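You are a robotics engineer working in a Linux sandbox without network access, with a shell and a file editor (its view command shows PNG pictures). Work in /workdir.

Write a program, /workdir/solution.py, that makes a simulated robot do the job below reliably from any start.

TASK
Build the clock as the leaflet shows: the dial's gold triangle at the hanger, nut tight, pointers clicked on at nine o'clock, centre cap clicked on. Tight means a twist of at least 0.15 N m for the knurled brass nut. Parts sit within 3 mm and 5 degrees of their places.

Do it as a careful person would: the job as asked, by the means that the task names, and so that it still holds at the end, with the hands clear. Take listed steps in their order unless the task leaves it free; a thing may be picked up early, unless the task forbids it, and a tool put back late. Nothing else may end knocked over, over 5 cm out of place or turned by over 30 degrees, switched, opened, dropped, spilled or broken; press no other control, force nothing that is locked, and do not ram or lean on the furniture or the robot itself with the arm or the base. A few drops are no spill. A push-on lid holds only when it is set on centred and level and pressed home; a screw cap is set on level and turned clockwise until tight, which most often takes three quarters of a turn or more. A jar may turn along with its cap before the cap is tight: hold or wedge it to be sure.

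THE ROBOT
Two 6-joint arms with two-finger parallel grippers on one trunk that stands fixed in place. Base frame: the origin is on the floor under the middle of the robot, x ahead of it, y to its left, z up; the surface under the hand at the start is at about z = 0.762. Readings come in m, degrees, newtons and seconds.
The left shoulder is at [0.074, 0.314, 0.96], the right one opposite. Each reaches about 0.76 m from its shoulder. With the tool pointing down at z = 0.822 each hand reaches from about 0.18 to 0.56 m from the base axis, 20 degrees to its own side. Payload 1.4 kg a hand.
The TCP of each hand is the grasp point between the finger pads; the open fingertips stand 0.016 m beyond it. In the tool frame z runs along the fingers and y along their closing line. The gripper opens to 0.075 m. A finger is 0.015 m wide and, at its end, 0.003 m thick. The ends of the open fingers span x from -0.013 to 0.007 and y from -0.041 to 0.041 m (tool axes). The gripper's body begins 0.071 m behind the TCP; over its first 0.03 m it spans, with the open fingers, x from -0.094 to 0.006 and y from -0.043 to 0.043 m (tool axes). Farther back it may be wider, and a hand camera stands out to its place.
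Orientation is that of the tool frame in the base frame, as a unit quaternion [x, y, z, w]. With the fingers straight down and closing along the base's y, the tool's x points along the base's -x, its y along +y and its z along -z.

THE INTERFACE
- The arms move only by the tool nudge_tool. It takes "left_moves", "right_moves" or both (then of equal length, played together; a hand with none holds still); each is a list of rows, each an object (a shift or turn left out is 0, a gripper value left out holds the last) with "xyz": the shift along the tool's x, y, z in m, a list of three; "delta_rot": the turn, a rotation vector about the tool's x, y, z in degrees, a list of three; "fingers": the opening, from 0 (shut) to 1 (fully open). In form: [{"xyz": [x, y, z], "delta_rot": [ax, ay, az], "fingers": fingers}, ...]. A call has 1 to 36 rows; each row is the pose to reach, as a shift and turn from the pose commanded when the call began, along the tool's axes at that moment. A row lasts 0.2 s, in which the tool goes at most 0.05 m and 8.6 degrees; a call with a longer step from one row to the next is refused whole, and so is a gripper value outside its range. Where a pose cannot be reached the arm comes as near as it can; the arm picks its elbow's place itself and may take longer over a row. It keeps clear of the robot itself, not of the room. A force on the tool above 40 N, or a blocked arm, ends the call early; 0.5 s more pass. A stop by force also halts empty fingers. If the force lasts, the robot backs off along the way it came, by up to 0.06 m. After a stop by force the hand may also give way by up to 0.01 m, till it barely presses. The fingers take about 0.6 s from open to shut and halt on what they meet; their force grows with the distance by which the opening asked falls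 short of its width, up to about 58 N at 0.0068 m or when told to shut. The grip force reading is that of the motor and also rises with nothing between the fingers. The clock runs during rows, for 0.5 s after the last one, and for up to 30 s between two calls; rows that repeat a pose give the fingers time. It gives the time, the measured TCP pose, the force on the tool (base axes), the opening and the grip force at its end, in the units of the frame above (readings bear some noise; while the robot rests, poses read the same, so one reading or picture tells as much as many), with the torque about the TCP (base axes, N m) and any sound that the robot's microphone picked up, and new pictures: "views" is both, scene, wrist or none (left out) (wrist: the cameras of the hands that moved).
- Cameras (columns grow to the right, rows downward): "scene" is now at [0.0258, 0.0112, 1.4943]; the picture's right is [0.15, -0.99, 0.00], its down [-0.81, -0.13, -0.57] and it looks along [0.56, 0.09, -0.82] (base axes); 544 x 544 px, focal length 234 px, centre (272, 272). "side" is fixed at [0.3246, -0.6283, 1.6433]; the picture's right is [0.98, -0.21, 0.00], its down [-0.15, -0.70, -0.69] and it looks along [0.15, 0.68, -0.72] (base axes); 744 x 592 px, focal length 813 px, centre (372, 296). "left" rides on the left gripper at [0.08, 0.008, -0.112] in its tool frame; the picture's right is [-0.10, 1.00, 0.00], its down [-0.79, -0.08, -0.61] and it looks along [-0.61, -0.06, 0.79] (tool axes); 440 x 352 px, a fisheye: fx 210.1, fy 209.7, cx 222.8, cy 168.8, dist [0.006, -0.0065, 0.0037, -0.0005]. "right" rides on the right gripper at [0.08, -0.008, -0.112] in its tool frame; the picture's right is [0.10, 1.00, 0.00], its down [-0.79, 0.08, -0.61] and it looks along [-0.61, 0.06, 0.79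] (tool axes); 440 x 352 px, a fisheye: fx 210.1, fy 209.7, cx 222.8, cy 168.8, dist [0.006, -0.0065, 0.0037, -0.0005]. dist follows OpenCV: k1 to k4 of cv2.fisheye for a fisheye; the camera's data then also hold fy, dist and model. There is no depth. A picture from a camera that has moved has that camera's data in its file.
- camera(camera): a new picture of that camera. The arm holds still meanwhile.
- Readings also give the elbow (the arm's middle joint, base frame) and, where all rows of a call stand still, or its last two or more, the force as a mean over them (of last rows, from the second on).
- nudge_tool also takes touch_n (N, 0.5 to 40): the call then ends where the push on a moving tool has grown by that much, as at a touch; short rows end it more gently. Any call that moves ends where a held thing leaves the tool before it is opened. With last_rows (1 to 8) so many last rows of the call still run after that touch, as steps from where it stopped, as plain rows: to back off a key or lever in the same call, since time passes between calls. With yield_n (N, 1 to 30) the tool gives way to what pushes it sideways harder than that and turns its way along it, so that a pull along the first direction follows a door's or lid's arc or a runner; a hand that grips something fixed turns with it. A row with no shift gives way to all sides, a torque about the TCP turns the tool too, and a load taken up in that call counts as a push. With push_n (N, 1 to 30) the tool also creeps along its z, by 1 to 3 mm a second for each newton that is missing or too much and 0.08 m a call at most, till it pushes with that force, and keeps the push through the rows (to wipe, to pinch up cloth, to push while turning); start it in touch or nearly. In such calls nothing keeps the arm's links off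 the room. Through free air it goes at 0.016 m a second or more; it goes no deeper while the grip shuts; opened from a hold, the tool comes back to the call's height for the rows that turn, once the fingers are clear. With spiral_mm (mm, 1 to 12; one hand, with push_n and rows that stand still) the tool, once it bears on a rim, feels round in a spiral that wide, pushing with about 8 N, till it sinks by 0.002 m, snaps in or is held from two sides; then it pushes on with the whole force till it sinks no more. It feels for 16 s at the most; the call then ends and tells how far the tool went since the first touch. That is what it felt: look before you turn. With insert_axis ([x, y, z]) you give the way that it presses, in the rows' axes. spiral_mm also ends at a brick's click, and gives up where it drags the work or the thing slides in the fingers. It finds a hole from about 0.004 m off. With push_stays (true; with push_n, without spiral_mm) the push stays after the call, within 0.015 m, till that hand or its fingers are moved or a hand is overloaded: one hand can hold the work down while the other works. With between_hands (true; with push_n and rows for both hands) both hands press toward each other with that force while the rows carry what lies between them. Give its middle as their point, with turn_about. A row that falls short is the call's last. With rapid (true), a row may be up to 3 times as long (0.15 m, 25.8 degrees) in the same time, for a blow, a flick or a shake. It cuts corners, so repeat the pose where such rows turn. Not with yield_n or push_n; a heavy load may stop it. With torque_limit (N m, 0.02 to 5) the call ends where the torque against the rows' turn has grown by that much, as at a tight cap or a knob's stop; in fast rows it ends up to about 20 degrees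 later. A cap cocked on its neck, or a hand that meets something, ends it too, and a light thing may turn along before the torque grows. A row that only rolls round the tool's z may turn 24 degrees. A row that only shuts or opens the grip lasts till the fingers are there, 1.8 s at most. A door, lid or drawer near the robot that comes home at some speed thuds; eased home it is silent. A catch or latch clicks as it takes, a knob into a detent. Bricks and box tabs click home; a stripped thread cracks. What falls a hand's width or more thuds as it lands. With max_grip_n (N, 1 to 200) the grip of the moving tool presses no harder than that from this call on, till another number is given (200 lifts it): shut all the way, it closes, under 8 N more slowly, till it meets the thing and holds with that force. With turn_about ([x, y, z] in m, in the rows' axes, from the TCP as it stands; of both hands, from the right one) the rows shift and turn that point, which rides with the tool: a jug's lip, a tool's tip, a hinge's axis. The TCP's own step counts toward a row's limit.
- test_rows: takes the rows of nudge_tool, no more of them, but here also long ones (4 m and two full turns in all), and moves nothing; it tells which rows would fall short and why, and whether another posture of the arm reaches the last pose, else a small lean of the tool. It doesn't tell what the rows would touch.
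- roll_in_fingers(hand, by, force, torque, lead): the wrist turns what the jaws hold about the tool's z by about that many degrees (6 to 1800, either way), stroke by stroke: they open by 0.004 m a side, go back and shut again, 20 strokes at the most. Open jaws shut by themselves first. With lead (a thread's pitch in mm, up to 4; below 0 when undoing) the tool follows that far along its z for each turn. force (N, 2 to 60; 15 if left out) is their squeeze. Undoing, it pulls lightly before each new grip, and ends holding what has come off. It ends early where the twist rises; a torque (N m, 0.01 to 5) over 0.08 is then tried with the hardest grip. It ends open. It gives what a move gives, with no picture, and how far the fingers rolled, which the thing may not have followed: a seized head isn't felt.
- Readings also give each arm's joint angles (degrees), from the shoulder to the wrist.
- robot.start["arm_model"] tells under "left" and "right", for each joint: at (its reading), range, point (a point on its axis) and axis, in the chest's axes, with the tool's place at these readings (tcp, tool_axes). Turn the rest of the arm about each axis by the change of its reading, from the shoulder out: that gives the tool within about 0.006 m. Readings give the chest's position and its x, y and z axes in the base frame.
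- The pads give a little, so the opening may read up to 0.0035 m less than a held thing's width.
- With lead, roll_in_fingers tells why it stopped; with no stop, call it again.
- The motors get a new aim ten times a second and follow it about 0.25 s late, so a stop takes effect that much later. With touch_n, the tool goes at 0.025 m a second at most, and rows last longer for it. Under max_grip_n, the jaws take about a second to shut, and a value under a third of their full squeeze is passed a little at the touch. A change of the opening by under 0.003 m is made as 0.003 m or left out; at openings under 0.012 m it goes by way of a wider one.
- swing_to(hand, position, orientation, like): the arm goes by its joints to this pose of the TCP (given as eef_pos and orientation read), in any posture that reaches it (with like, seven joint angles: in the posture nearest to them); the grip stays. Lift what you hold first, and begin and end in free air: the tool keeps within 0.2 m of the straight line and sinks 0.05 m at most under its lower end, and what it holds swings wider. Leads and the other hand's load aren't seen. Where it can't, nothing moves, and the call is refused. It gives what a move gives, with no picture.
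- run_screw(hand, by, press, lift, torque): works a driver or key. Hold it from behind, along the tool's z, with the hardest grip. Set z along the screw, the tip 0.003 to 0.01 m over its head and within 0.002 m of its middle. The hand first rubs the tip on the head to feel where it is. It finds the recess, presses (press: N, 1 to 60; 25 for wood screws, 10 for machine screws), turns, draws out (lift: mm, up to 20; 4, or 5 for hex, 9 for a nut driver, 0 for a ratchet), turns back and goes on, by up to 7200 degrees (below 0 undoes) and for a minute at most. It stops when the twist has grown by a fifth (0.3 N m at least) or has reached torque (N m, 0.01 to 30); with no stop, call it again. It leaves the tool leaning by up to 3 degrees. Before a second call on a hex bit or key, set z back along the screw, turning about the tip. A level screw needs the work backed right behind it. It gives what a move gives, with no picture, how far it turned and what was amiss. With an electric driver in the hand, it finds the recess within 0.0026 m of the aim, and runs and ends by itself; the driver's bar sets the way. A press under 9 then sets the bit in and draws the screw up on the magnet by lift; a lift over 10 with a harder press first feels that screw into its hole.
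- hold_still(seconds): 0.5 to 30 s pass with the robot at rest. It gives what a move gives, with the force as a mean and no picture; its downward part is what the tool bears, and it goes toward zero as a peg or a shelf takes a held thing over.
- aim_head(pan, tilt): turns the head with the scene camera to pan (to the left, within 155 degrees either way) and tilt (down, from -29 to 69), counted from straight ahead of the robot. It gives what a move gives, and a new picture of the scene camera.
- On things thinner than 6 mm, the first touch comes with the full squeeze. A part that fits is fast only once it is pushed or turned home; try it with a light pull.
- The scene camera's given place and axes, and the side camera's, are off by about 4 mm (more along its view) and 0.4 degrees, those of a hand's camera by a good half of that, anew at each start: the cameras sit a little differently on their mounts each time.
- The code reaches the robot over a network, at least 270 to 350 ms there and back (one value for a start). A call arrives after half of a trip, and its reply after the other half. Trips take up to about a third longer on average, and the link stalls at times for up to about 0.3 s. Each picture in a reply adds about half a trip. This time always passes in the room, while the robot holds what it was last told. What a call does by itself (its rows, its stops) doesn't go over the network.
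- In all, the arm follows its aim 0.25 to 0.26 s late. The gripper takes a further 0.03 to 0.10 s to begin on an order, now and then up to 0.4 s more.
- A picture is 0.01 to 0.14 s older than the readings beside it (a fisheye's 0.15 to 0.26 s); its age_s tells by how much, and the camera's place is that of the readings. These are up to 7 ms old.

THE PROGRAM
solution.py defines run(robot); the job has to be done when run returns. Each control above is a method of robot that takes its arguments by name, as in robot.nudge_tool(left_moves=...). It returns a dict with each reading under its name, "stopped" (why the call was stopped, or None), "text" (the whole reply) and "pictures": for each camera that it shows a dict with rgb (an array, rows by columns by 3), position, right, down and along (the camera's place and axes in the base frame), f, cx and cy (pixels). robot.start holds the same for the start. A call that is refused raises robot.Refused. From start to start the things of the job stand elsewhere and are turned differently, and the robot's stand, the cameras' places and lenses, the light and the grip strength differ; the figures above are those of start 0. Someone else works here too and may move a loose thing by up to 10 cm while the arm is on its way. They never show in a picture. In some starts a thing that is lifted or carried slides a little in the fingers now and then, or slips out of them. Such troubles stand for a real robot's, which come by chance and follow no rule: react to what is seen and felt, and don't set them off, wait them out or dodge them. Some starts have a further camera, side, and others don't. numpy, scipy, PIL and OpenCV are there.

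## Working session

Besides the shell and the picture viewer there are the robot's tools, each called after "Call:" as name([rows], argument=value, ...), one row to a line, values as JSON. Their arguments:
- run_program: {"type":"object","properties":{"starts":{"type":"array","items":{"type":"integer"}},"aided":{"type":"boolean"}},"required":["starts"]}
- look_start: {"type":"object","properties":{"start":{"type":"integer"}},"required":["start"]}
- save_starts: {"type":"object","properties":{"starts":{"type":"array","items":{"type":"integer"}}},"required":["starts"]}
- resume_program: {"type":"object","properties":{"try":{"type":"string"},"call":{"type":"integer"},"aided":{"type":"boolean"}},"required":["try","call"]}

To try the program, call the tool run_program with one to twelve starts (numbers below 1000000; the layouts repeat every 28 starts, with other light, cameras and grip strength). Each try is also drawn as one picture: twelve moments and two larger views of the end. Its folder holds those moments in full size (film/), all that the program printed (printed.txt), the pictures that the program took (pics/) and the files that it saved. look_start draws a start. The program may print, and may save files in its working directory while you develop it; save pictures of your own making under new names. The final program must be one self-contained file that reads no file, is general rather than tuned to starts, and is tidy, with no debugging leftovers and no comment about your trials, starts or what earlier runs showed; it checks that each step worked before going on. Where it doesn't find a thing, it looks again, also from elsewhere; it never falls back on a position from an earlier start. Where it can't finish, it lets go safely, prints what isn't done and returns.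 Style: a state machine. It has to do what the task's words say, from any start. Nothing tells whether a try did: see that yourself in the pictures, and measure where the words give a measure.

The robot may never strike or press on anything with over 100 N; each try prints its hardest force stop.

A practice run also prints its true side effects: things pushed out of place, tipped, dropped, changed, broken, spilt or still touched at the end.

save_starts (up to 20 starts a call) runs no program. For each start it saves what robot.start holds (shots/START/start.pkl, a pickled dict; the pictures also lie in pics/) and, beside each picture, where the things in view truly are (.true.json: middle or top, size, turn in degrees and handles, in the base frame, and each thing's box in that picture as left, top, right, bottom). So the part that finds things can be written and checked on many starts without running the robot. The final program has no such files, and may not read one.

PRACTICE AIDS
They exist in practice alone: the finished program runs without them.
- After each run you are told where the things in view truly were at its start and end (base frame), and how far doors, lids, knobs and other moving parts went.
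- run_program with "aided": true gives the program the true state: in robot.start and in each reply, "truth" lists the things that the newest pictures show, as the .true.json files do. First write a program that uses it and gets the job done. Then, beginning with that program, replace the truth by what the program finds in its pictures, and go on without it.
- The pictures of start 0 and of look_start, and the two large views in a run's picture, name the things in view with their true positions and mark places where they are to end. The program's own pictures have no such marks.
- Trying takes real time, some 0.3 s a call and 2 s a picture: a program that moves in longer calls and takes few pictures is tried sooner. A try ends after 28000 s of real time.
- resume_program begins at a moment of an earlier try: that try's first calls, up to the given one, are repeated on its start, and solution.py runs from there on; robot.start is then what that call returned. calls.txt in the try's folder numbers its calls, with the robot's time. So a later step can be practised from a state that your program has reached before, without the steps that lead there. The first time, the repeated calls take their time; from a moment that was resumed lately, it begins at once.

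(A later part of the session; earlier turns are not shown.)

```bash
cd /workdir && cat src/08_job.py
```

```text
# ---------------------------------------------------------------- the job

class Moves:
    """What the states share: where the work stands, and the moves and looks they are made of."""

    def __init__(self, robot):
        self.world = World(robot)
        self.clock = self.world.clock
        self.todo = list(PARTS)
        self.tries = Counter()
        self.arm = None                       # the hand at work
        self.grasp = None                     # its tilt, and its azimuth at the shaft
        self.taken_at = None                  # the thing from which it took the part, and its pose over that
        self.lost_at = None                   # where a missing part was last known to be
        self.strokes = None                   # tilt, first and last azimuth of a stroke round the nut
        self.play = np.eye(2) * 0.0008 ** 2   # covariance of the dial's place about the shaft
        for name, part in PARTS.items():
            self.world.things[part.board].parts[name] = part.home

    @property
    def name(self):
        return self.todo[0] if self.todo else 'clock'

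    @property
    def part(self):
        return PARTS[self.name]

    @property
    def board(self):
        return self.world.things[self.part.board]

    @property
    def holder(self):
        """The thing on or beside which the part lies; None while it is held or missing."""
        return next((thing for thing in self.world.things.values() if self.name in thing.parts), None)

    @property
    def threaded(self):
        return self.holder is self.clock and np.hypot(*self.clock.parts[self.name][:2, 3]) < 0.005

    @property
    def astray(self):
        """Whether the part lies neither on its peg nor on the shaft."""
        return not self.threaded and not np.array_equal(self.holder.parts[self.name], self.part.home)

    @property
    def shaft(self):
        return self.clock.pose[:3, 3]

    @property
    def dial_angle(self):
        return heading(inv(self.world.hanger.pose) @ self.clock.pose)

    @property
    def twelve(self):
        return heading(self.clock.pose) - self.dial_angle / 2

    @property
    def variation(self):
        """0 at first, then 1 and -1 in turn: a step that failed is tried a little differently."""
        return (0, 1, -1)[self.tries[self.name] % 3]

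    def on_shaft(self, height):
        return self.shaft + height * UP

    def off_its_hour(self, pose):
        """The turn that a pointer at this pose still needs."""
        return wrap(self.twelve + self.part.angle - heading(pose))

    def count(self, what, most):
        self.tries[what] += 1
        if self.tries[what] > most:
            raise Trouble(f'{most} {what} were not enough')

    # ---- getting about

    def rise(self, arm):
        """Takes the hand up to travelling height, and a little nearer if it cannot go straight up."""
        if apply(arm.pose, CORNER)[2] < TRAVEL_HEIGHT - 0.008:
            back = -toward(arm.radial(arm.pose[:3, 3]))
            goals = [shifted(aloft(arm.pose), by * back) for by in (0, 0.01, 0.02, 0.04)]
            arm.move(max(goals, key=lambda goal: arm.bend([goal], margin=1) > 0))

    def park(self, arm):
        goal = frame([0.25, 0.46 * arm.sign, 1.0], lean(0, 0))
        if np.linalg.norm(arm.pose[:3, 3] - goal[:3, 3]) > 0.07:
            self.rise(arm)
            arm.glide(goal)

    def take_over(self, arm):
        """Makes this the hand at work, with the other one out of its way."""
        self.park(self.world.other(arm))
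        self.arm = arm
        self.rise(arm)

    def overlook(self, arm, swing=0, back=0.02, height=0.09):
        """Takes the open hand to where its camera sees the whole clock, swing degrees round from straight on."""
        azimuth = arm.radial(self.shaft) + swing
        for more, tilt in ((0, 40), (0.01, 45), (0.025, 48), (0.04, 50), (0.06, 50)):
            post = frame(self.on_shaft(height) - (back + more) * toward(azimuth), lean(azimuth, tilt))
            if arm.bend([post]) > 38:
                break
        self.rise(arm)
        arm.glide(post, FULL_OPENING)
        arm.relax()

    # ---- looking

    def find(self, wanted, again=False):
        """Finds things, given with their patches, from the head, which is turned if need be."""
        for arm in self.world.arms:
            self.park(arm)
        wanted = dict(wanted)
        for pan in (0, 20, -20):
            shot = Shot(self.world.call('aim_head', pan=pan, tilt=55)['pictures']['scene'])
            for name in list(wanted):
                thing = self.world.things[name]
                pose = locate(shot, wanted[name], thing.pose if again else None)
                if pose is not None:
                    self.world.settle(thing, pose)
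                    del wanted[name]
            if not wanted:
                return
        raise NotSeen(f'the {" and the ".join(wanted)} cannot be seen from the head')

    def holds(self, arm):
        return abs(arm.opening - self.part.width + 0.001) < 0.0035

    def check_load(self, arm, shot):
        """Measures how the part sits in the fingers."""
        if not self.holds(arm):
            raise Trouble('it has left the fingers')
        for span in (0, 2):
            pose, share = self.world.measure(arm, shot, SHAPES[self.name], arm.pose @ arm.load,
                                             (0.0001, 0.001, 0.001), 3, span)
            if share > 0.4 + 0.1 * span:
                arm.load = inv(arm.pose) @ pose
                return

    def see_dial(self, arm, guess, span=0):
        """The dial's pose, with x toward the triangle if that shows."""
        for wider in (0, 4, 9):
            shot = arm.shoot()
            pose, _ = self.world.measure(arm, shot, SHAPES['dial'], guess, 0.01, (5, 5, 1), span + wider)
            for _ in range(2):
                angle, _ = triangle_angle(shot, inv(arm.pose @ arm.camera) @ pose)
                pose, share = self.world.measure(arm, shot, SHAPES['dial'], pose @ frame(R=about_z(angle)),
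                                                 0.005, 3, dots=DIAL_DOTS)
            if share > 0.5:
                return pose
        raise NotSeen(f'the dial does not show in the {arm.side} camera')

    def note_dial(self, pose):
        """Turns the clock's frame to the triangle of a dial at this pose, which has to lie flat on the spacer."""
        pose, seat = inv(self.world.hanger.pose) @ pose, PARTS['dial'].seat * UP
        self.clock.parts['dial'], self.clock.solids = frame(seat), SHAFT
        self.world.tie(self.clock, self.world.hanger, heading(pose))
        self.world.loosen(self.clock, 0.0007, 3)
        if abs(pose[2, 3] - seat[2]) > 0.009 or slant(pose) > 5:
            raise Trouble('the dial does not lie flat on the spacer')

    def read_dial(self, arm):
        """Looks at the dial from above and returns its angle from the hanger."""
        for swing in (0, 25, -25):
            self.overlook(arm, swing + 10 * self.variation, back=0.04)
            self.note_dial(self.see_dial(arm, self.clock.place('dial'), span=5))
            shot, fit = self.world.sight(arm, self.clock, span=3)
            angle, match = triangle_angle(shot, fit.pose @ self.clock.parts['dial'])
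            if match > 0.25 and abs(angle) < 3:
                return self.dial_angle
        raise NotSeen('the gold triangle does not show')

    def centre_dial(self, arm, shot):
        """The dial's hole is wide, so the shaft is measured against the dial, which serves as the landmark."""
        if 'dial' not in self.clock.parts:
            return
        pose, share = self.world.measure(arm, shot, SHAFT, self.clock.pose, (0.0001, 0.002, 0.0002), 0.1)
        self.play += np.eye(2) * 0.0001 ** 2
        if share > 0.5:
            line = apply(inv(self.clock.pose) @ arm.pose, arm.camera[:3, 3])
            across = unit(np.array([-line[1], line[0]]))
            gain = self.play @ across / (across @ self.play @ across + 0.0002 ** 2)
            self.play -= np.outer(gain, across @ self.play)
            shift = np.r_[gain * (across @ (inv(self.clock.pose) @ pose)[:2, 3]), 0]
            self.clock.parts['dial'] = shifted(self.clock.parts['dial'], -shift)
            arm.bias[:3] -= self.clock.pose[:3, :3] @ shift

    def find_shaft(self, arm):
        """Measures afresh, from two sides, where the shaft stands in the dial's hole."""
        self.play = np.eye(2) * 0.0008 ** 2
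        for swing in (-30, 30):
            self.overlook(arm, swing, back=0.01, height=0.08)
            self.centre_dial(arm, self.world.sight(arm, self.clock, span=5)[0])

    def survey_part(self, arm):
        """Looks over the clock and returns the part's pose in the clock's frame."""
        for swing in (0, 25, -25):
            self.overlook(arm, swing + 10 * self.variation, back=0.01, height=0.08)
            shot, _ = self.world.sight(arm, self.clock, span=5)
            pose, share = self.world.measure(arm, shot, SHAPES[self.name], self.clock.place(self.name),
                                             (0.0003, 0.001, 0.002), (0.5, 0.5, 5))
            if self.name == 'spacer':
                # Black on black shows no edge, but the spacer hides the foot of the brass bush.
                to_camera = inv(arm.pose @ arm.camera)
                front = 0.0039 * unit(inv(to_camera)[:3, 3] - self.shaft) * [1, 1, 0]
                probes = apply(to_camera, [self.on_shaft(height) + front for height in (0.001, 0.012)])
                foot, brass = sample(shot.light, shot.project(probes)[None])[0] @ [1, 0, -1]
                share = 1 - foot / max(brass, 1e-3)
            if share > 0.3:
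                return inv(self.clock.pose) @ pose
        self.miss()

    def miss(self):
        """Notes that the part is not where it was thought to lie."""
        holder = self.holder
        self.lost_at = holder.place(self.name)[:3, 3]
        del holder.parts[self.name]
        raise NotSeen(f'it does not show on the {holder.name}')

    def likely_poses(self, arm, shot):
        """Poses in which a missing part may lie: on its peg, on the shaft, or flat where its colour shows."""
        solids, eye = SHAPES[self.name], arm.pose @ arm.camera
        middle, size = np.mean([solid.middle for solid in solids], 0), sum(solid.size for solid in solids)
        turns = [about_z(angle) for angle in (range(0, 360, 12) if self.part.angle is not None else [0])]
        poses = [self.board.pose @ self.part.home] + [frame(self.on_shaft(self.part.rest), R) for R in turns]
        scene = self.world.surroundings(arm) + [(BENCH, inv(eye))]
        mask = colour_maps(shot)[solids[0].material] > 0.5
        _, _, blobs, pixels = cv2.connectedComponentsWithStats(mask.astype(np.uint8))
        for blob, pixel in zip(blobs[1:], pixels[1:]):
            (body,), (distance,) = cast(scene, shot.ray(pixel)[None])
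            if body >= 0 and scene[body][0].size > 0.06 and 0.6 < blob[2:4].max() * distance / shot.focal[0] / size < 3:
                ray = eye[:3, :3] @ shot.ray(pixel)
                place = eye[:3, 3] + ray * (distance + middle[2] / ray[2])
                if scene[body][0].material != 'robot':
                    poses += [frame(place - R @ middle, R) for R in turns]
        return poses

    def note_part(self, pose):
        """Notes that the missing part has been found in this pose."""
        nearest = min((thing for thing in self.world.things.values() if thing.solids),
                      key=lambda thing: np.linalg.norm((thing.pose - pose)[:2, 3]))
        nearest.parts[self.name] = inv(nearest.pose) @ frame(pose[:3, 3], about_z(heading(pose)))
        off_home = twist(pose, self.board.pose @ self.part.home)
        if nearest is self.board and np.linalg.norm(off_home[:3]) < 0.004 and abs(off_home[5]) < 0.05:
            nearest.parts[self.name] = self.part.home

    # ---- handling

    def clearance(self, T):
        """How far a hand that comes down to this pose stays from the clock, and from the dial on its stand."""
        stand = self.world.things['dial board']
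        columns = [(self.on_shaft(0.01), DIAL_RADIUS),
                   (apply(stand.pose, PARTS['dial'].home[:3, 3] + DIAL_THICKNESS * UP),
                    DIAL_RADIUS if 'dial' in stand.parts else 0.03)]
        points = apply(T, HAND_POINTS)
        return min([np.maximum(np.hypot(*(points - top)[:, :2].T) - radius, points[:, 2] - top[2]).min()
                    for top, radius in columns if top[2] > points[:, 2].min() + 0.004], default=np.inf)

    def approaches(self, arm):
        """Azimuths at which an arm might take the part and bring it to the shaft, with a cost, the best first."""
        source, ahead = self.holder.place(self.name), arm.radial(self.shaft)
        options = []
        for swing in range(-40, 41, 5):
            there, here, cost = arm.radial(source[:3, 3]) + swing, 0, 0.1 * abs(swing)
            if self.part.angle is not None:
                blade = wrap(heading(source) - there)
                wanted = wrap(self.twelve + self.part.angle - blade - ahead)
                here = np.clip(wanted, -30, 30)
                cost += 0.1 * abs(here) + 0.5 * abs(wanted - here) + 10 * over_blade(blade)
            options.append((cost, there, ahead + here))
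        return sorted(options)

    def plan(self, arm):
        """A score, the tilt, and the azimuths at the part and at the shaft, at which an arm moves it best."""
        place, options = self.holder.place(self.name)[:3, 3], []
        for cost, there, here in self.approaches(arm):
            for tilt in range(26, 53, 2):
                ends = pinch(place, there, tilt), pinch(self.on_shaft(self.part.seat), here, tilt)
                bend = self.clearance(ends[0]) > 0.008 and arm.bend([aloft(T) for T in ends]) and arm.bend(ends)
                if bend:
                    score = min(bend, 54 + 7 * self.variation) - 0.5 * tilt - 2 * max(tilt - 44, 0) - cost
                    options.append((score, tilt, there, here))
            if len(options) > 20:
                break
        return max(options, default=(-np.inf, 0, 0, 0))

    def pick_up(self, arm, load):
        """Notes that the fingers hold the part, at this pose in the tool frame."""
        if not self.holds(arm):
            raise Trouble(f'the fingers closed to {arm.opening * 1000:.0f} mm')
        holder = self.holder
        self.taken_at = holder, inv(holder.pose) @ arm.pose
        if holder is not self.clock:
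            self.world.loosen(holder, 0.001, 0.5)
        arm.part, arm.load = self.name, load
        del holder.parts[self.name]

    def put_down(self, arm, height):
        """Notes that the part now belongs to the clock, at this height."""
        angle = heading(inv(self.clock.pose) @ arm.pose @ arm.load)
        arm.part, self.clock.parts[self.name] = None, frame(height * UP, about_z(angle))

    def let_go(self, arm, lift=0.02):
        arm.relax()
        arm.relax(self.part.width + 0.015, rows=3)
        arm.move(shifted(arm.pose, lift * UP), step=0.005)

    def withdraw(self, arm):
        """Opens the fingers, draws the hand back along them and takes it up."""
        arm.part = None
        for opening in (self.part.width + 0.005, self.part.width + 0.017):
            arm.relax(max(arm.opening, opening), rows=3)
        if apply(arm.pose, CORNER)[2] < TRAVEL_HEIGHT - 0.008:
            arm.move(shifted(arm.pose, -0.045 * arm.pose[:3, 2]), step=0.006)
        self.rise(arm)

    def lower(self, arm, look, joints, doubt):
        """Lowers the held part round the shaft.

        Where it lands on a ledge, it is lifted and tried at the likeliest place that is left.
        doubt is how far off its measured place may be, along the arm and across it.
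        """
        azimuth = arm.radial(self.shaft)
        places = np.mgrid[-20:21, -20:21].reshape(2, -1).T * 0.0002
        chance = np.exp(-0.5 * np.sum((places / doubt) ** 2, 1))

        def where():
            return (apply(arm.pose, arm.load[:3, 3]) - self.shaft) @ about_z(azimuth)

        def pulse(shift):
            arm.pulse(shift, azimuth, arm.load[:3, 3], look, joints)

        for _ in range(12):
            touches = self.sink(places[chance.argmax()], where, pulse, arm.kicks[joints])
            ledge = where()[2]
            if ledge < self.part.rest + 0.002:
                return
            for touch in touches:
                chance *= 1 - 0.6 * np.exp(-0.5 * np.sum((places - touch) ** 2, 1) / slack(self.part, ledge) ** 2)
            for _ in range(5):
                if where()[2] < ledge + 0.0008:
                    pulse(np.array([0, 0, 0.0015]))
            look(closely=True)
        raise Trouble('it does not go down the shaft')

    def sink(self, aim, where, pulse, kicks):
        """Pulses the held part down at a place about the shaft's axis; returns where it would go no lower."""
        part, learned = self.part, kicks.copy()
        lowest, touches, steers = where()[2], [], 0
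        while where()[2] > part.rest + 0.001:
            at = where()
            room, steer = slack(part, at[2]), np.clip(0.85 * (aim - at[:2]), -0.003, 0.003)
            if len(touches) >= (3 if min(abs(at[2] - top) for top in [part.rest, *LEDGES]) < 0.002 else 8):
                kicks[:] = learned    # it was not friction that held the joints back
                break
            if np.abs(aim - at[:2]).max() > room and steers < (10 if at[2] > SHAFT_TOP + 0.001 else 3):
                steers += 1
                pulse(steer)
                continue
            pulse(np.r_[steer, -min(at[2] - part.rest, 3.3 * room)])
            touches, steers = touches + [where()[:2]], 0
            if where()[2] < lowest - 0.0004:
                lowest, touches, learned = where()[2], [], kicks.copy()
        return touches

    def bear_down(self, arm, point, most):
        """Presses a point of the tool down ever harder till the part clicks, leaning a little outward."""
        at, way = arm.link, 0.15 * toward(arm.radial(self.shaft)) - UP
        for force in (6, 11, *range(15, most + 1, 3)):
            if not self.world.clicked:
                with suppress(Stopped, OutOfReach):
                    arm.play([at + arm.strain_for(force * way, point)] * 3)
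        with suppress(Stopped):
            arm.play([at] * 3)

    def turn(self, arm, by):
        """Turns the hand about the shaft, bearing down lightly."""
        start, axis = arm.pose, self.on_shaft(self.part.rest)
        arc = [turned(start, axis, about_z(a)) for a in np.linspace(0, by, int(abs(by) / 4.5) + 2)[1:]]
        arm.follow(arc, strain=arm.strain_for(-2.5 * UP, apply(inv(start), axis)))

    def sweep(self, arm):
        """A score, the tilt, and the first and last azimuth of an arm's best stroke round the nut."""
        options, ahead = [], arm.radial(self.shaft)
        for tilt in (28, 32, 36, 40, 44):
            first, last = (max([a for a in range(0, most + 1, 5) if least < arm.bend(
                [pinch(self.on_shaft(height), ahead + way * a, tilt) for height in (0.014, 0.03)])], default=-50)
                for way, most, least in ((1, 50, 54), (-1, 55, 42)))
            options.append((first + last - 1.5 * tilt, tilt, ahead + first, ahead - last))
        return max(options)

    def at_nut(self, azimuth, above):
        foot = self.clock.parts['nut'][2, 3]
        return pinch(self.on_shaft(max(foot + 0.0005, 0.014) + above), azimuth, self.strokes[0])

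    def go_to_nut(self):
        """Brings the hand that can turn the nut farthest over it."""
        arm = max(self.world.arms, key=self.sweep)
        self.take_over(arm)
        self.overlook(arm)
        self.world.sight(arm, self.clock, span=9)
        self.strokes = _, first, last = self.sweep(arm)[1:]
        if first - last < 30:
            raise OutOfReach('neither hand can turn it')
        arm.move(self.at_nut(arm.radial(self.shaft), 0.02), self.part.width + 0.015)
        self.centre_dial(arm, self.world.sight(arm, self.clock)[0])
        return first, last

    def stroke(self, first, last, grip, steps=1):
        """Takes the nut at one azimuth, turns it to the other in steps and lets go.

        Returns the number of the step at which its twist ended the turn, or None.
        """
        world, arm, part = self.world, self.arm, self.part

        def look():
            world.sight(arm, self.clock, learn=False)

        now = np.degrees(np.arctan2(arm.pose[1, 2], arm.pose[0, 2]))
        way = np.linspace(now, first, int(abs(first - now) / 7) + 2)
        arm.follow([self.at_nut(azimuth, 0.011) for azimuth in way], part.width + 0.015)
        world.loosen(self.clock, 0.0002, 1)
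        self.centre_dial(arm, world.sight(arm, self.clock)[0])
        arm.move(self.at_nut(first, 0.001), step=0.004)
        look()
        arm.servo(CORNER, apply(self.at_nut(first, 0), CORNER), look, first, (0.002, 0.0016, 0.0013))
        arm.relax(0, rows=5, max_grip_n=grip)
        start, tight_at = heading(arm.pose), None
        for step in range(1, steps + 1):
            if not self.holds(arm):
                raise Trouble(f'the fingers closed to {arm.opening * 1000:.0f} mm')
            self.turn(arm, (last - first) * step / steps - wrap(heading(arm.pose) - start))
            if steps > 1 and arm.torque[2] > TWIST:
                tight_at = step
                break
        foot = self.clock.parts['nut'][2, 3] + PITCH * wrap(heading(arm.pose) - start) / 360
        self.clock.parts['nut'] = frame(max(part.seat, foot) * UP)
        self.let_go(arm, lift=0.011)
        return tight_at

    def rub(self, arm, by):
        """Turns the dial with the backs of the shut fingers on its rim."""
        centre = self.on_shaft(PARTS['dial'].seat + DIAL_THICKNESS / 2)
        azimuth = arm.radial(centre) - by / 2
        run_up = azimuth - 3 * np.sign(by)    # takes up the joints' slack before the touch
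        arm.glide(aloft(at_rim(centre, run_up, 0.015)), 0)
        self.world.sight(arm, self.clock, span=5)
        arm.move(at_rim(centre, run_up, 0.012))
        arm.move(at_rim(centre, azimuth, 0.003), step=0.003, strain=0)
        arm.move(at_rim(centre, azimuth, 0), step=0.002, strain=arm.strain_for(1.5 * toward(azimuth), CORNER))
        arc = [at_rim(centre, azimuth + a, -0.001) for a in np.linspace(0, by, int(abs(by) / 3) + 3)[1:]]
        arm.follow(arc, strain=arm.strain_for(1.5 * toward(azimuth + by / 2), CORNER))
        arm.move(at_rim(centre, azimuth + by, 0.012), step=0.004, strain=0)
```

```bash
cd /workdir && cat src/09_job2.py
```

```text
class Job(Moves):
    """The state machine. Each state is a method that returns the name of the next one."""

    def run(self):
        state = 'survey'
        while state:
            try:
                state = self.step(state)
            except (Trouble, self.world.robot.Refused) as trouble:
                print(f'{self.name}: {trouble}')
                self.tries[self.name] += 1
                if state in ('give_up', 'finish'):
                    state = 'report'
                else:
                    state = 'recover' if self.tries[self.name] <= 5 else 'give_up'

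    def step(self, state):
        return getattr(self, state)()

    # ---- beginning

    def survey(self):
        self.find(PATCHES)
        self.world.tie(self.world.hanger, self.clock, 0)
        return 'calibrate'

    def calibrate(self):
        """Finds each camera's place on its hand from the open fingers over the bare bench."""
        for arm in self.world.arms:
            for y, azimuth in ((0.17, -25), (0.12, -45), (0.22, -10)):
                arm.glide(frame([0.27, y * arm.sign, 0.84], lean(azimuth * arm.sign, -25)), FULL_OPENING)
                bodies, guess = arm.bodies(), inv(arm.camera)
                fit = Fit(arm.shoot(), bodies[:4], guess, placed(bodies[4:], guess), belief(0.003, 0.23),
                          pivot=ORIGIN, reaches=(10, 7, 4, 3, 2, 2))
                if fit.share > 0.6:
                    arm.camera = inv(fit.pose)
                    break
            else:
                raise NotSeen(f'the {arm.side} fingers do not show clearly')
            self.park(arm)
        return 'choose'

    def choose(self):
        """Takes the work up where the next part stands."""
        if not self.todo:
            return 'finish'
        if self.arm and self.arm.part:
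            return 'watch' if self.name == 'dial' else 'thread'
        if self.holder is None:
            return 'search'
        if self.threaded:
            return {'dial': 'turn_dial', 'nut': 'run_down_nut'}.get(self.name, 'inspect')
        return 'fetch_dial' if self.name == 'dial' else 'fetch'

    def done(self):
        print(f'{self.todo.pop(0)}: done')
        self.world.clicked = False
        return 'choose'

    # ---- the small parts

    def fetch(self):
        world, name, part, holder = self.world, self.name, self.part, self.holder
        arm = max(world.arms, key=self.plan)
        score, tilt, azimuth, at_shaft = self.plan(arm)
        if score == -np.inf:
            raise OutOfReach('neither hand can get at it')

        def goal(height):
            hold = max(part.hold, 0.0008) if self.astray else part.hold
            if part.angle is not None and over_blade(heading(holder.place(name)) - azimuth):
                hold += 0.0008
            return pinch(holder.place(name)[:3, 3] + (hold + height) * UP, azimuth, tilt)

        def look():
            world.sight(arm, holder, learn=False)

        self.take_over(arm)
        arm.glide(aloft(goal(0)), part.width + 0.02)
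        world.sight(arm, holder, span=9)
        _, tilt, azimuth, at_shaft = max(self.plan(arm), (-1e3, tilt, azimuth, at_shaft))
        shown = []
        for height, step, span in ((0.045, 0.02, 3), (0.016, 0.012, 0), (0.003, 0.004, 0)):
            arm.move(goal(height), step=step)
            shot, fit = world.sight(arm, holder, span)
            shown.append(holder.share_of(name, fit))
            if self.astray:
                pose, share = world.measure(arm, shot, SHAPES[name], holder.place(name),
                                            (0.003, 0.003, 0.0002), (0.2, 0.2, 6), span)
                if share > 0.5:
                    holder.parts[name], shown[-1] = inv(holder.pose) @ pose, share
        if max(shown) < 0.4:
            self.miss()
        arm.servo(CORNER, apply(goal(0), CORNER), look, azimuth, (0.0008, 0.0007, 0.0007))
        arm.play([arm.command] * 6, 0, max_grip_n=part.grip)
        look()
        self.pick_up(arm, inv(arm.pose) @ holder.place(name))
        self.grasp = tilt, at_shaft
        arm.move(shifted(arm.pose, 0.03 * UP), step=0.004)
        self.check_load(arm, arm.shoot())
        return 'thread'

    def thread(self):
        world, arm, part = self.world, self.arm, self.part
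        tilt, azimuth = self.grasp

        def goal(height):
            R = lean(azimuth, tilt)
            if part.angle is not None:
                R = about_z(np.clip(self.off_its_hour(frame(R=R) @ arm.load), -10, 10)) @ R
            return frame(self.on_shaft(height) - R @ arm.load[:3, 3], R)

        def look(closely=False):
            shot, _ = world.sight(arm, self.clock, learn=False)
            if closely or not self.holds(arm):
                self.check_load(arm, shot)

        self.rise(arm)
        arm.glide(aloft(goal(0)))
        self.check_load(arm, world.sight(arm, self.clock, span=9)[0])
        for height, step in ((0.018, 0.012), (0.007, 0.004)):
            arm.move(goal(SHAFT_TOP + height), step=step)
            shot, _ = world.sight(arm, self.clock)
        self.check_load(arm, shot)
        self.centre_dial(arm, shot)
        self.lower(arm, look, UPRIGHT, doubt=(0.0012, 0.0005))
        if self.name in CLICKING:
            return 'press' if part.angle is None else 'align'
        return 'start_nut' if self.name == 'nut' else 'release'

    def align(self):
        """Turns a pointer to its hour; one that is too far off is set down, to be taken from another side."""
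        arm = self.arm
        for _ in range(5):
            self.check_load(arm, self.world.sight(arm, self.clock, learn=False)[0])
            miss = self.off_its_hour(arm.pose @ arm.load)
            if abs(miss) < 2:
                return 'press'
            if abs(miss) > 12:
                return 'release'
            self.turn(arm, miss)
        raise Trouble('it does not turn to its hour')

    def press(self):
        """Presses the held part home, as hard as the pads' friction allows."""
        self.bear_down(self.arm, self.arm.load[:3, 3], most=27)
        return 'release'

    def release(self):
        waiting = self.name in CLICKING and not self.world.clicked
        self.put_down(self.arm, self.part.rest if waiting else self.part.seat)
        self.let_go(self.arm, lift=0.03)
        return 'inspect'

    def inspect(self):
        """Checks the part where it was left; one that is not home yet is pushed or taken up again."""
        part, pose = self.part, self.survey_part(self.arm)
        high = pose[2, 3] > part.seat + 0.003
        askew = 0 if part.angle is None else abs(self.off_its_hour(self.clock.pose @ pose))
        waiting = self.name in CLICKING and not self.world.clicked
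        height = pose[2, 3] if high else part.rest if waiting else part.seat
        self.clock.parts[self.name] = frame(height * UP, about_z(heading(pose)))
        if self.world.clicked and (high or askew > 6):
            raise Trouble('it has clicked on out of place')
        if not high and not waiting:
            return 'done'
        self.count(f'fresh starts with the {self.name}', 6)
        return 'fetch' if high or askew > 3.5 else 'push'

    def push(self):
        """Pushes a part home from above, with the fingertips on either side of the shaft."""
        top = self.on_shaft(self.part.rest + max(solid.starts[:, 2].max() for solid in SHAPES[self.name]))

        def post(arm, tilt, height):
            R = lean(arm.radial(top), tilt)
            return frame(top + height * UP - R @ CORNER, R)

        def look():
            self.world.sight(arm, self.clock, learn=False)

        def ease(arm, tilt):
            return min(arm.bend([aloft(post(arm, tilt, 0))]) and arm.bend([post(arm, tilt, 0)]), 52) - 0.5 * tilt

        arm, tilt = max(product(self.world.arms, range(24, 49, 3)), key=lambda choice: ease(*choice))
        self.take_over(arm)
        arm.glide(aloft(post(arm, tilt, 0)), 2 * self.part.bore + 0.002)
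        self.world.sight(arm, self.clock, span=9)
        for height in (0.016, 0.003):
            arm.move(post(arm, tilt, height), step=0.004)
            look()
        arm.servo(CORNER, top + 0.001 * UP, look, arm.radial(top), (0.0008, 0.0007, 0.001))
        self.bear_down(arm, CORNER, most=36)
        arm.move(shifted(arm.pose, 0.03 * UP), step=0.005)
        return 'inspect'

    # ---- the dial

    def fetch_dial(self):
        world, arm, board = self.world, self.world.left, self.board

        def goal(back, up):
            centre = apply(board.place('dial'), DIAL_THICKNESS / 2 * UP)
            return shifted(edgewise(centre, azimuth, 10), up * UP - back * toward(azimuth))

        if self.astray:
            raise OutOfReach('it can be taken by its rim only from its stand')
        for azimuth in range(-6 * abs(self.variation), -80, -3):
            if arm.bend([goal(0.04, 0.09), goal(0.04, 0.01), goal(0, 0), goal(0, 0.1)], margin=8 + 3 * self.variation):
                break
        self.take_over(arm)
        arm.glide(goal(0.04, 0.09), 0.032)
        world.sight(arm, board, span=9)
        for back, up, step in ((0.04, 0.012, 0.02), (0.02, 0.003, 0.012), (0, 0.002, 0.006)):
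            arm.move(goal(back, up), step=step)
            world.sight(arm, board)
        start = arm.pose
        for opening, up in ((0.022, 0.003), (0.014, 0.006), (0, 0.008)):
            arm.move(shifted(start, up * UP), opening, strain=0, max_grip_n=self.part.grip)
            arm.play([arm.command] * 3, opening)
        self.pick_up(arm, inv(edgewise(DIAL_THICKNESS / 2 * UP, 0, 0)))
        arm.move(shifted(arm.pose, 0.03 * UP), step=0.006)
        arm.move(shifted(start, 0.1 * UP))
        return 'watch'

    def watch(self):
        """Stations the right camera over the clock: the hand that holds the dial sees only its edge."""
        world = self.world
        self.overlook(world.right, back=0.06, height=0.125)
        world.sight(world.right, self.clock, span=9)
        world.sight(world.right, self.clock)
        world.tie(world.hanger, self.clock, 0)
        return 'thread_dial'

    def thread_dial(self):
        arm, observer, part = self.world.left, self.world.right, self.part

        def goal(height):
            R = edgewise(ORIGIN, azimuth, dip)[:3, :3]
            return frame(self.on_shaft(height) - R @ arm.load[:3, 3], R)

        def look(closely=False):
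            if not self.holds(arm):
                raise Trouble('it has left the fingers')
            expected = arm.pose @ arm.load
            arm.bias[:3] += (self.see_dial(observer, expected, 2 * closely) - expected)[:3, 3]

        for dip, azimuth in ((dip, azimuth) for dip in range(3, 13) for azimuth in range(-90, -40, 3)):
            low = goal(part.seat)
            if arm.bend([goal(SHAFT_TOP + 0.025), low, shifted(low, -0.045 * low[:3, 2])]):
                break
        arm.glide(goal(SHAFT_TOP + 0.025))
        arm.load = inv(arm.pose) @ self.see_dial(observer, arm.pose @ arm.load, span=5)
        for height, step in ((0.014, 0.008), (0.006, 0.004)):
            arm.move(goal(SHAFT_TOP + height), step=step)
            look()
        self.lower(arm, look, SIDEWAYS, doubt=(0.0012, 0.0012))
        self.note_dial(frame(self.on_shaft(part.seat), about_z(heading(arm.pose @ arm.load))))
        self.withdraw(arm)
        self.note_dial(self.see_dial(observer, self.clock.place('dial')))
        return 'turn_dial'

    def turn_dial(self):
        """Rubs the dial round till its triangle is at the hanger."""
        arm = self.arm
        self.take_over(arm)
        angle, lost = self.read_dial(arm), 0
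        for _ in range(8):
            miss = DIAL_LEAD - angle
            if abs(miss) < 1.6:
                break
            by = np.clip(miss + lost * np.sign(miss), -60, 60) / np.interp(abs(miss), (5, 15), (1, 1.2))
            self.rub(arm, by)
            before, angle = angle, self.read_dial(arm)
            lost = np.clip((lost + np.sign(by) * (by + before - angle)) / 2, 0, 4) if abs(by) < 15 else 0
        if self.name == 'dial' and abs(angle) > 4:
            raise Trouble('it does not turn to the hanger')
        self.find_shaft(arm)
        return 'done' if self.name == 'dial' else 'run_down_nut'

    # ---- the nut

    def start_nut(self):
        self.put_down(self.arm, self.part.rest)
        self.turn(self.arm, -12)
        self.let_go(self.arm, lift=0.03)
        return 'run_down_nut'

    def run_down_nut(self):
        """Spins the nut down with a light grip; a dial that has crept is set right while it is still free."""
        first, last = self.go_to_nut()
        while (gap := self.clock.parts['nut'][2, 3] - self.part.seat) > 0.0003:
            self.count('strokes', 90)
            self.stroke(first, last, grip=18)
            if gap < 0.0009 and self.dial_angle < -1.2:
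                return 'turn_dial'
        return 'tighten'

    def tighten(self):
        """Turns the nut in small steps with a hard grip; it is tight once a fresh grip meets its twist at once."""
        _, first, last = self.strokes
        met = None
        for _ in range(14):
            before, met = met, self.stroke(first, last, grip=48, steps=int((first - last) / 7))
            if before and met and met <= 3:
                return 'check_nut'
        raise Trouble('it does not get tight')

    def check_nut(self):
        self.world.loosen(self.clock, 0.0002, 1)
        self.find_shaft(self.arm)
        if self.survey_part(self.arm)[2, 3] > self.part.seat + 0.002 or abs(self.dial_angle) > 4.3:
            return 'undo_nut'
        return 'done'

    def undo_nut(self):
        """Frees the dial, or a nut that has jammed, by most of a turn."""
        self.count('loosenings', 2)
        first, last = self.go_to_nut()
        for _ in range(int(300 / (first - last - 15)) + 1):
            self.stroke(last + 15, first, grip=50)
        return 'turn_dial'

    # ---- trouble, and the end

    def recover(self):
        """Gets the hand clear and looks round afresh, so that the work can be taken up where it stands."""
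        arm = self.arm
        if arm is None:
            return 'survey'
        arm.relax()
        if arm.part and self.holds(arm):
            self.rise(arm)
            return 'choose'
        if arm.part:
            self.lost_at = apply(arm.pose, arm.load[:3, 3])
            place = apply(inv(self.clock.pose), self.lost_at)
            if np.hypot(*place[:2]) < 0.005 and place[2] < SHAFT_TOP:
                self.put_down(arm, self.part.rest)
        self.withdraw(arm)
        arm.bias[:] = 0
        if self.holder is not self.clock:
            self.find({self.board.name: BOARD_PATCHES + [DIAL_PATCH] * ('dial' in self.board.parts)}, again=True)
        return 'choose'

    def search(self):
        """Looks for a missing part: where it was lost, then over its board, over the clock and all round them."""
        places = [self.lost_at, self.board.pose[:3, 3], self.shaft]
        places += [self.lost_at + 0.13 * toward(azimuth) for azimuth in (180, 90, -90, 0)]
        for place in places:
            arm = min(self.world.arms, key=lambda arm: abs(arm.radial(place)))
            azimuth = arm.radial(place) + 15 * self.variation
            posts = [aloft(frame(place - back * toward(azimuth), lean(azimuth, 25))) for back in (0.09, 0.14, 0.19)]
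            posts = [post for post in posts if arm.bend([post]) > 40]
            if not posts:
                continue
            self.take_over(arm)
            arm.glide(posts[0], FULL_OPENING)
            landmark = min((self.board, self.clock), key=lambda thing: np.linalg.norm((thing.pose[:3, 3] - place)[:2]))
            with suppress(NotSeen):
                self.world.sight(arm, landmark, span=9)
            shot = arm.shoot()
            pose, share = max((self.world.measure(arm, shot, SHAPES[self.name], guess, (0.003, 0.003, 0.001),
                                                  (0.3, 0.3, 6)) for guess in self.likely_poses(arm, shot)),
                              key=lambda result: result[1])
            if share > 0.7:
                self.note_part(pose)
                return 'choose'
        raise NotSeen('it cannot be found')

    def give_up(self):
        """Sets a held part back where it was taken from."""
        arm = self.arm
        if arm is None:
            return 'finish'
        if arm.part and self.holds(arm):
            holder, pose = self.taken_at
            self.rise(arm)
            arm.glide(aloft(holder.pose @ pose))
            with suppress(NotSeen):
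                self.world.sight(arm, holder, span=9)
            arm.move(shifted(holder.pose @ pose, 0.003 * UP), step=0.006)
        self.withdraw(arm)
        return 'finish'

    def finish(self):
        for arm in self.world.arms:
            self.park(arm)
        return 'report'

    def report(self):
        print(f'Not done: {", ".join(self.todo)}.' if self.todo else 'The clock is built.')


def run(robot):
    Job(robot).run()
```

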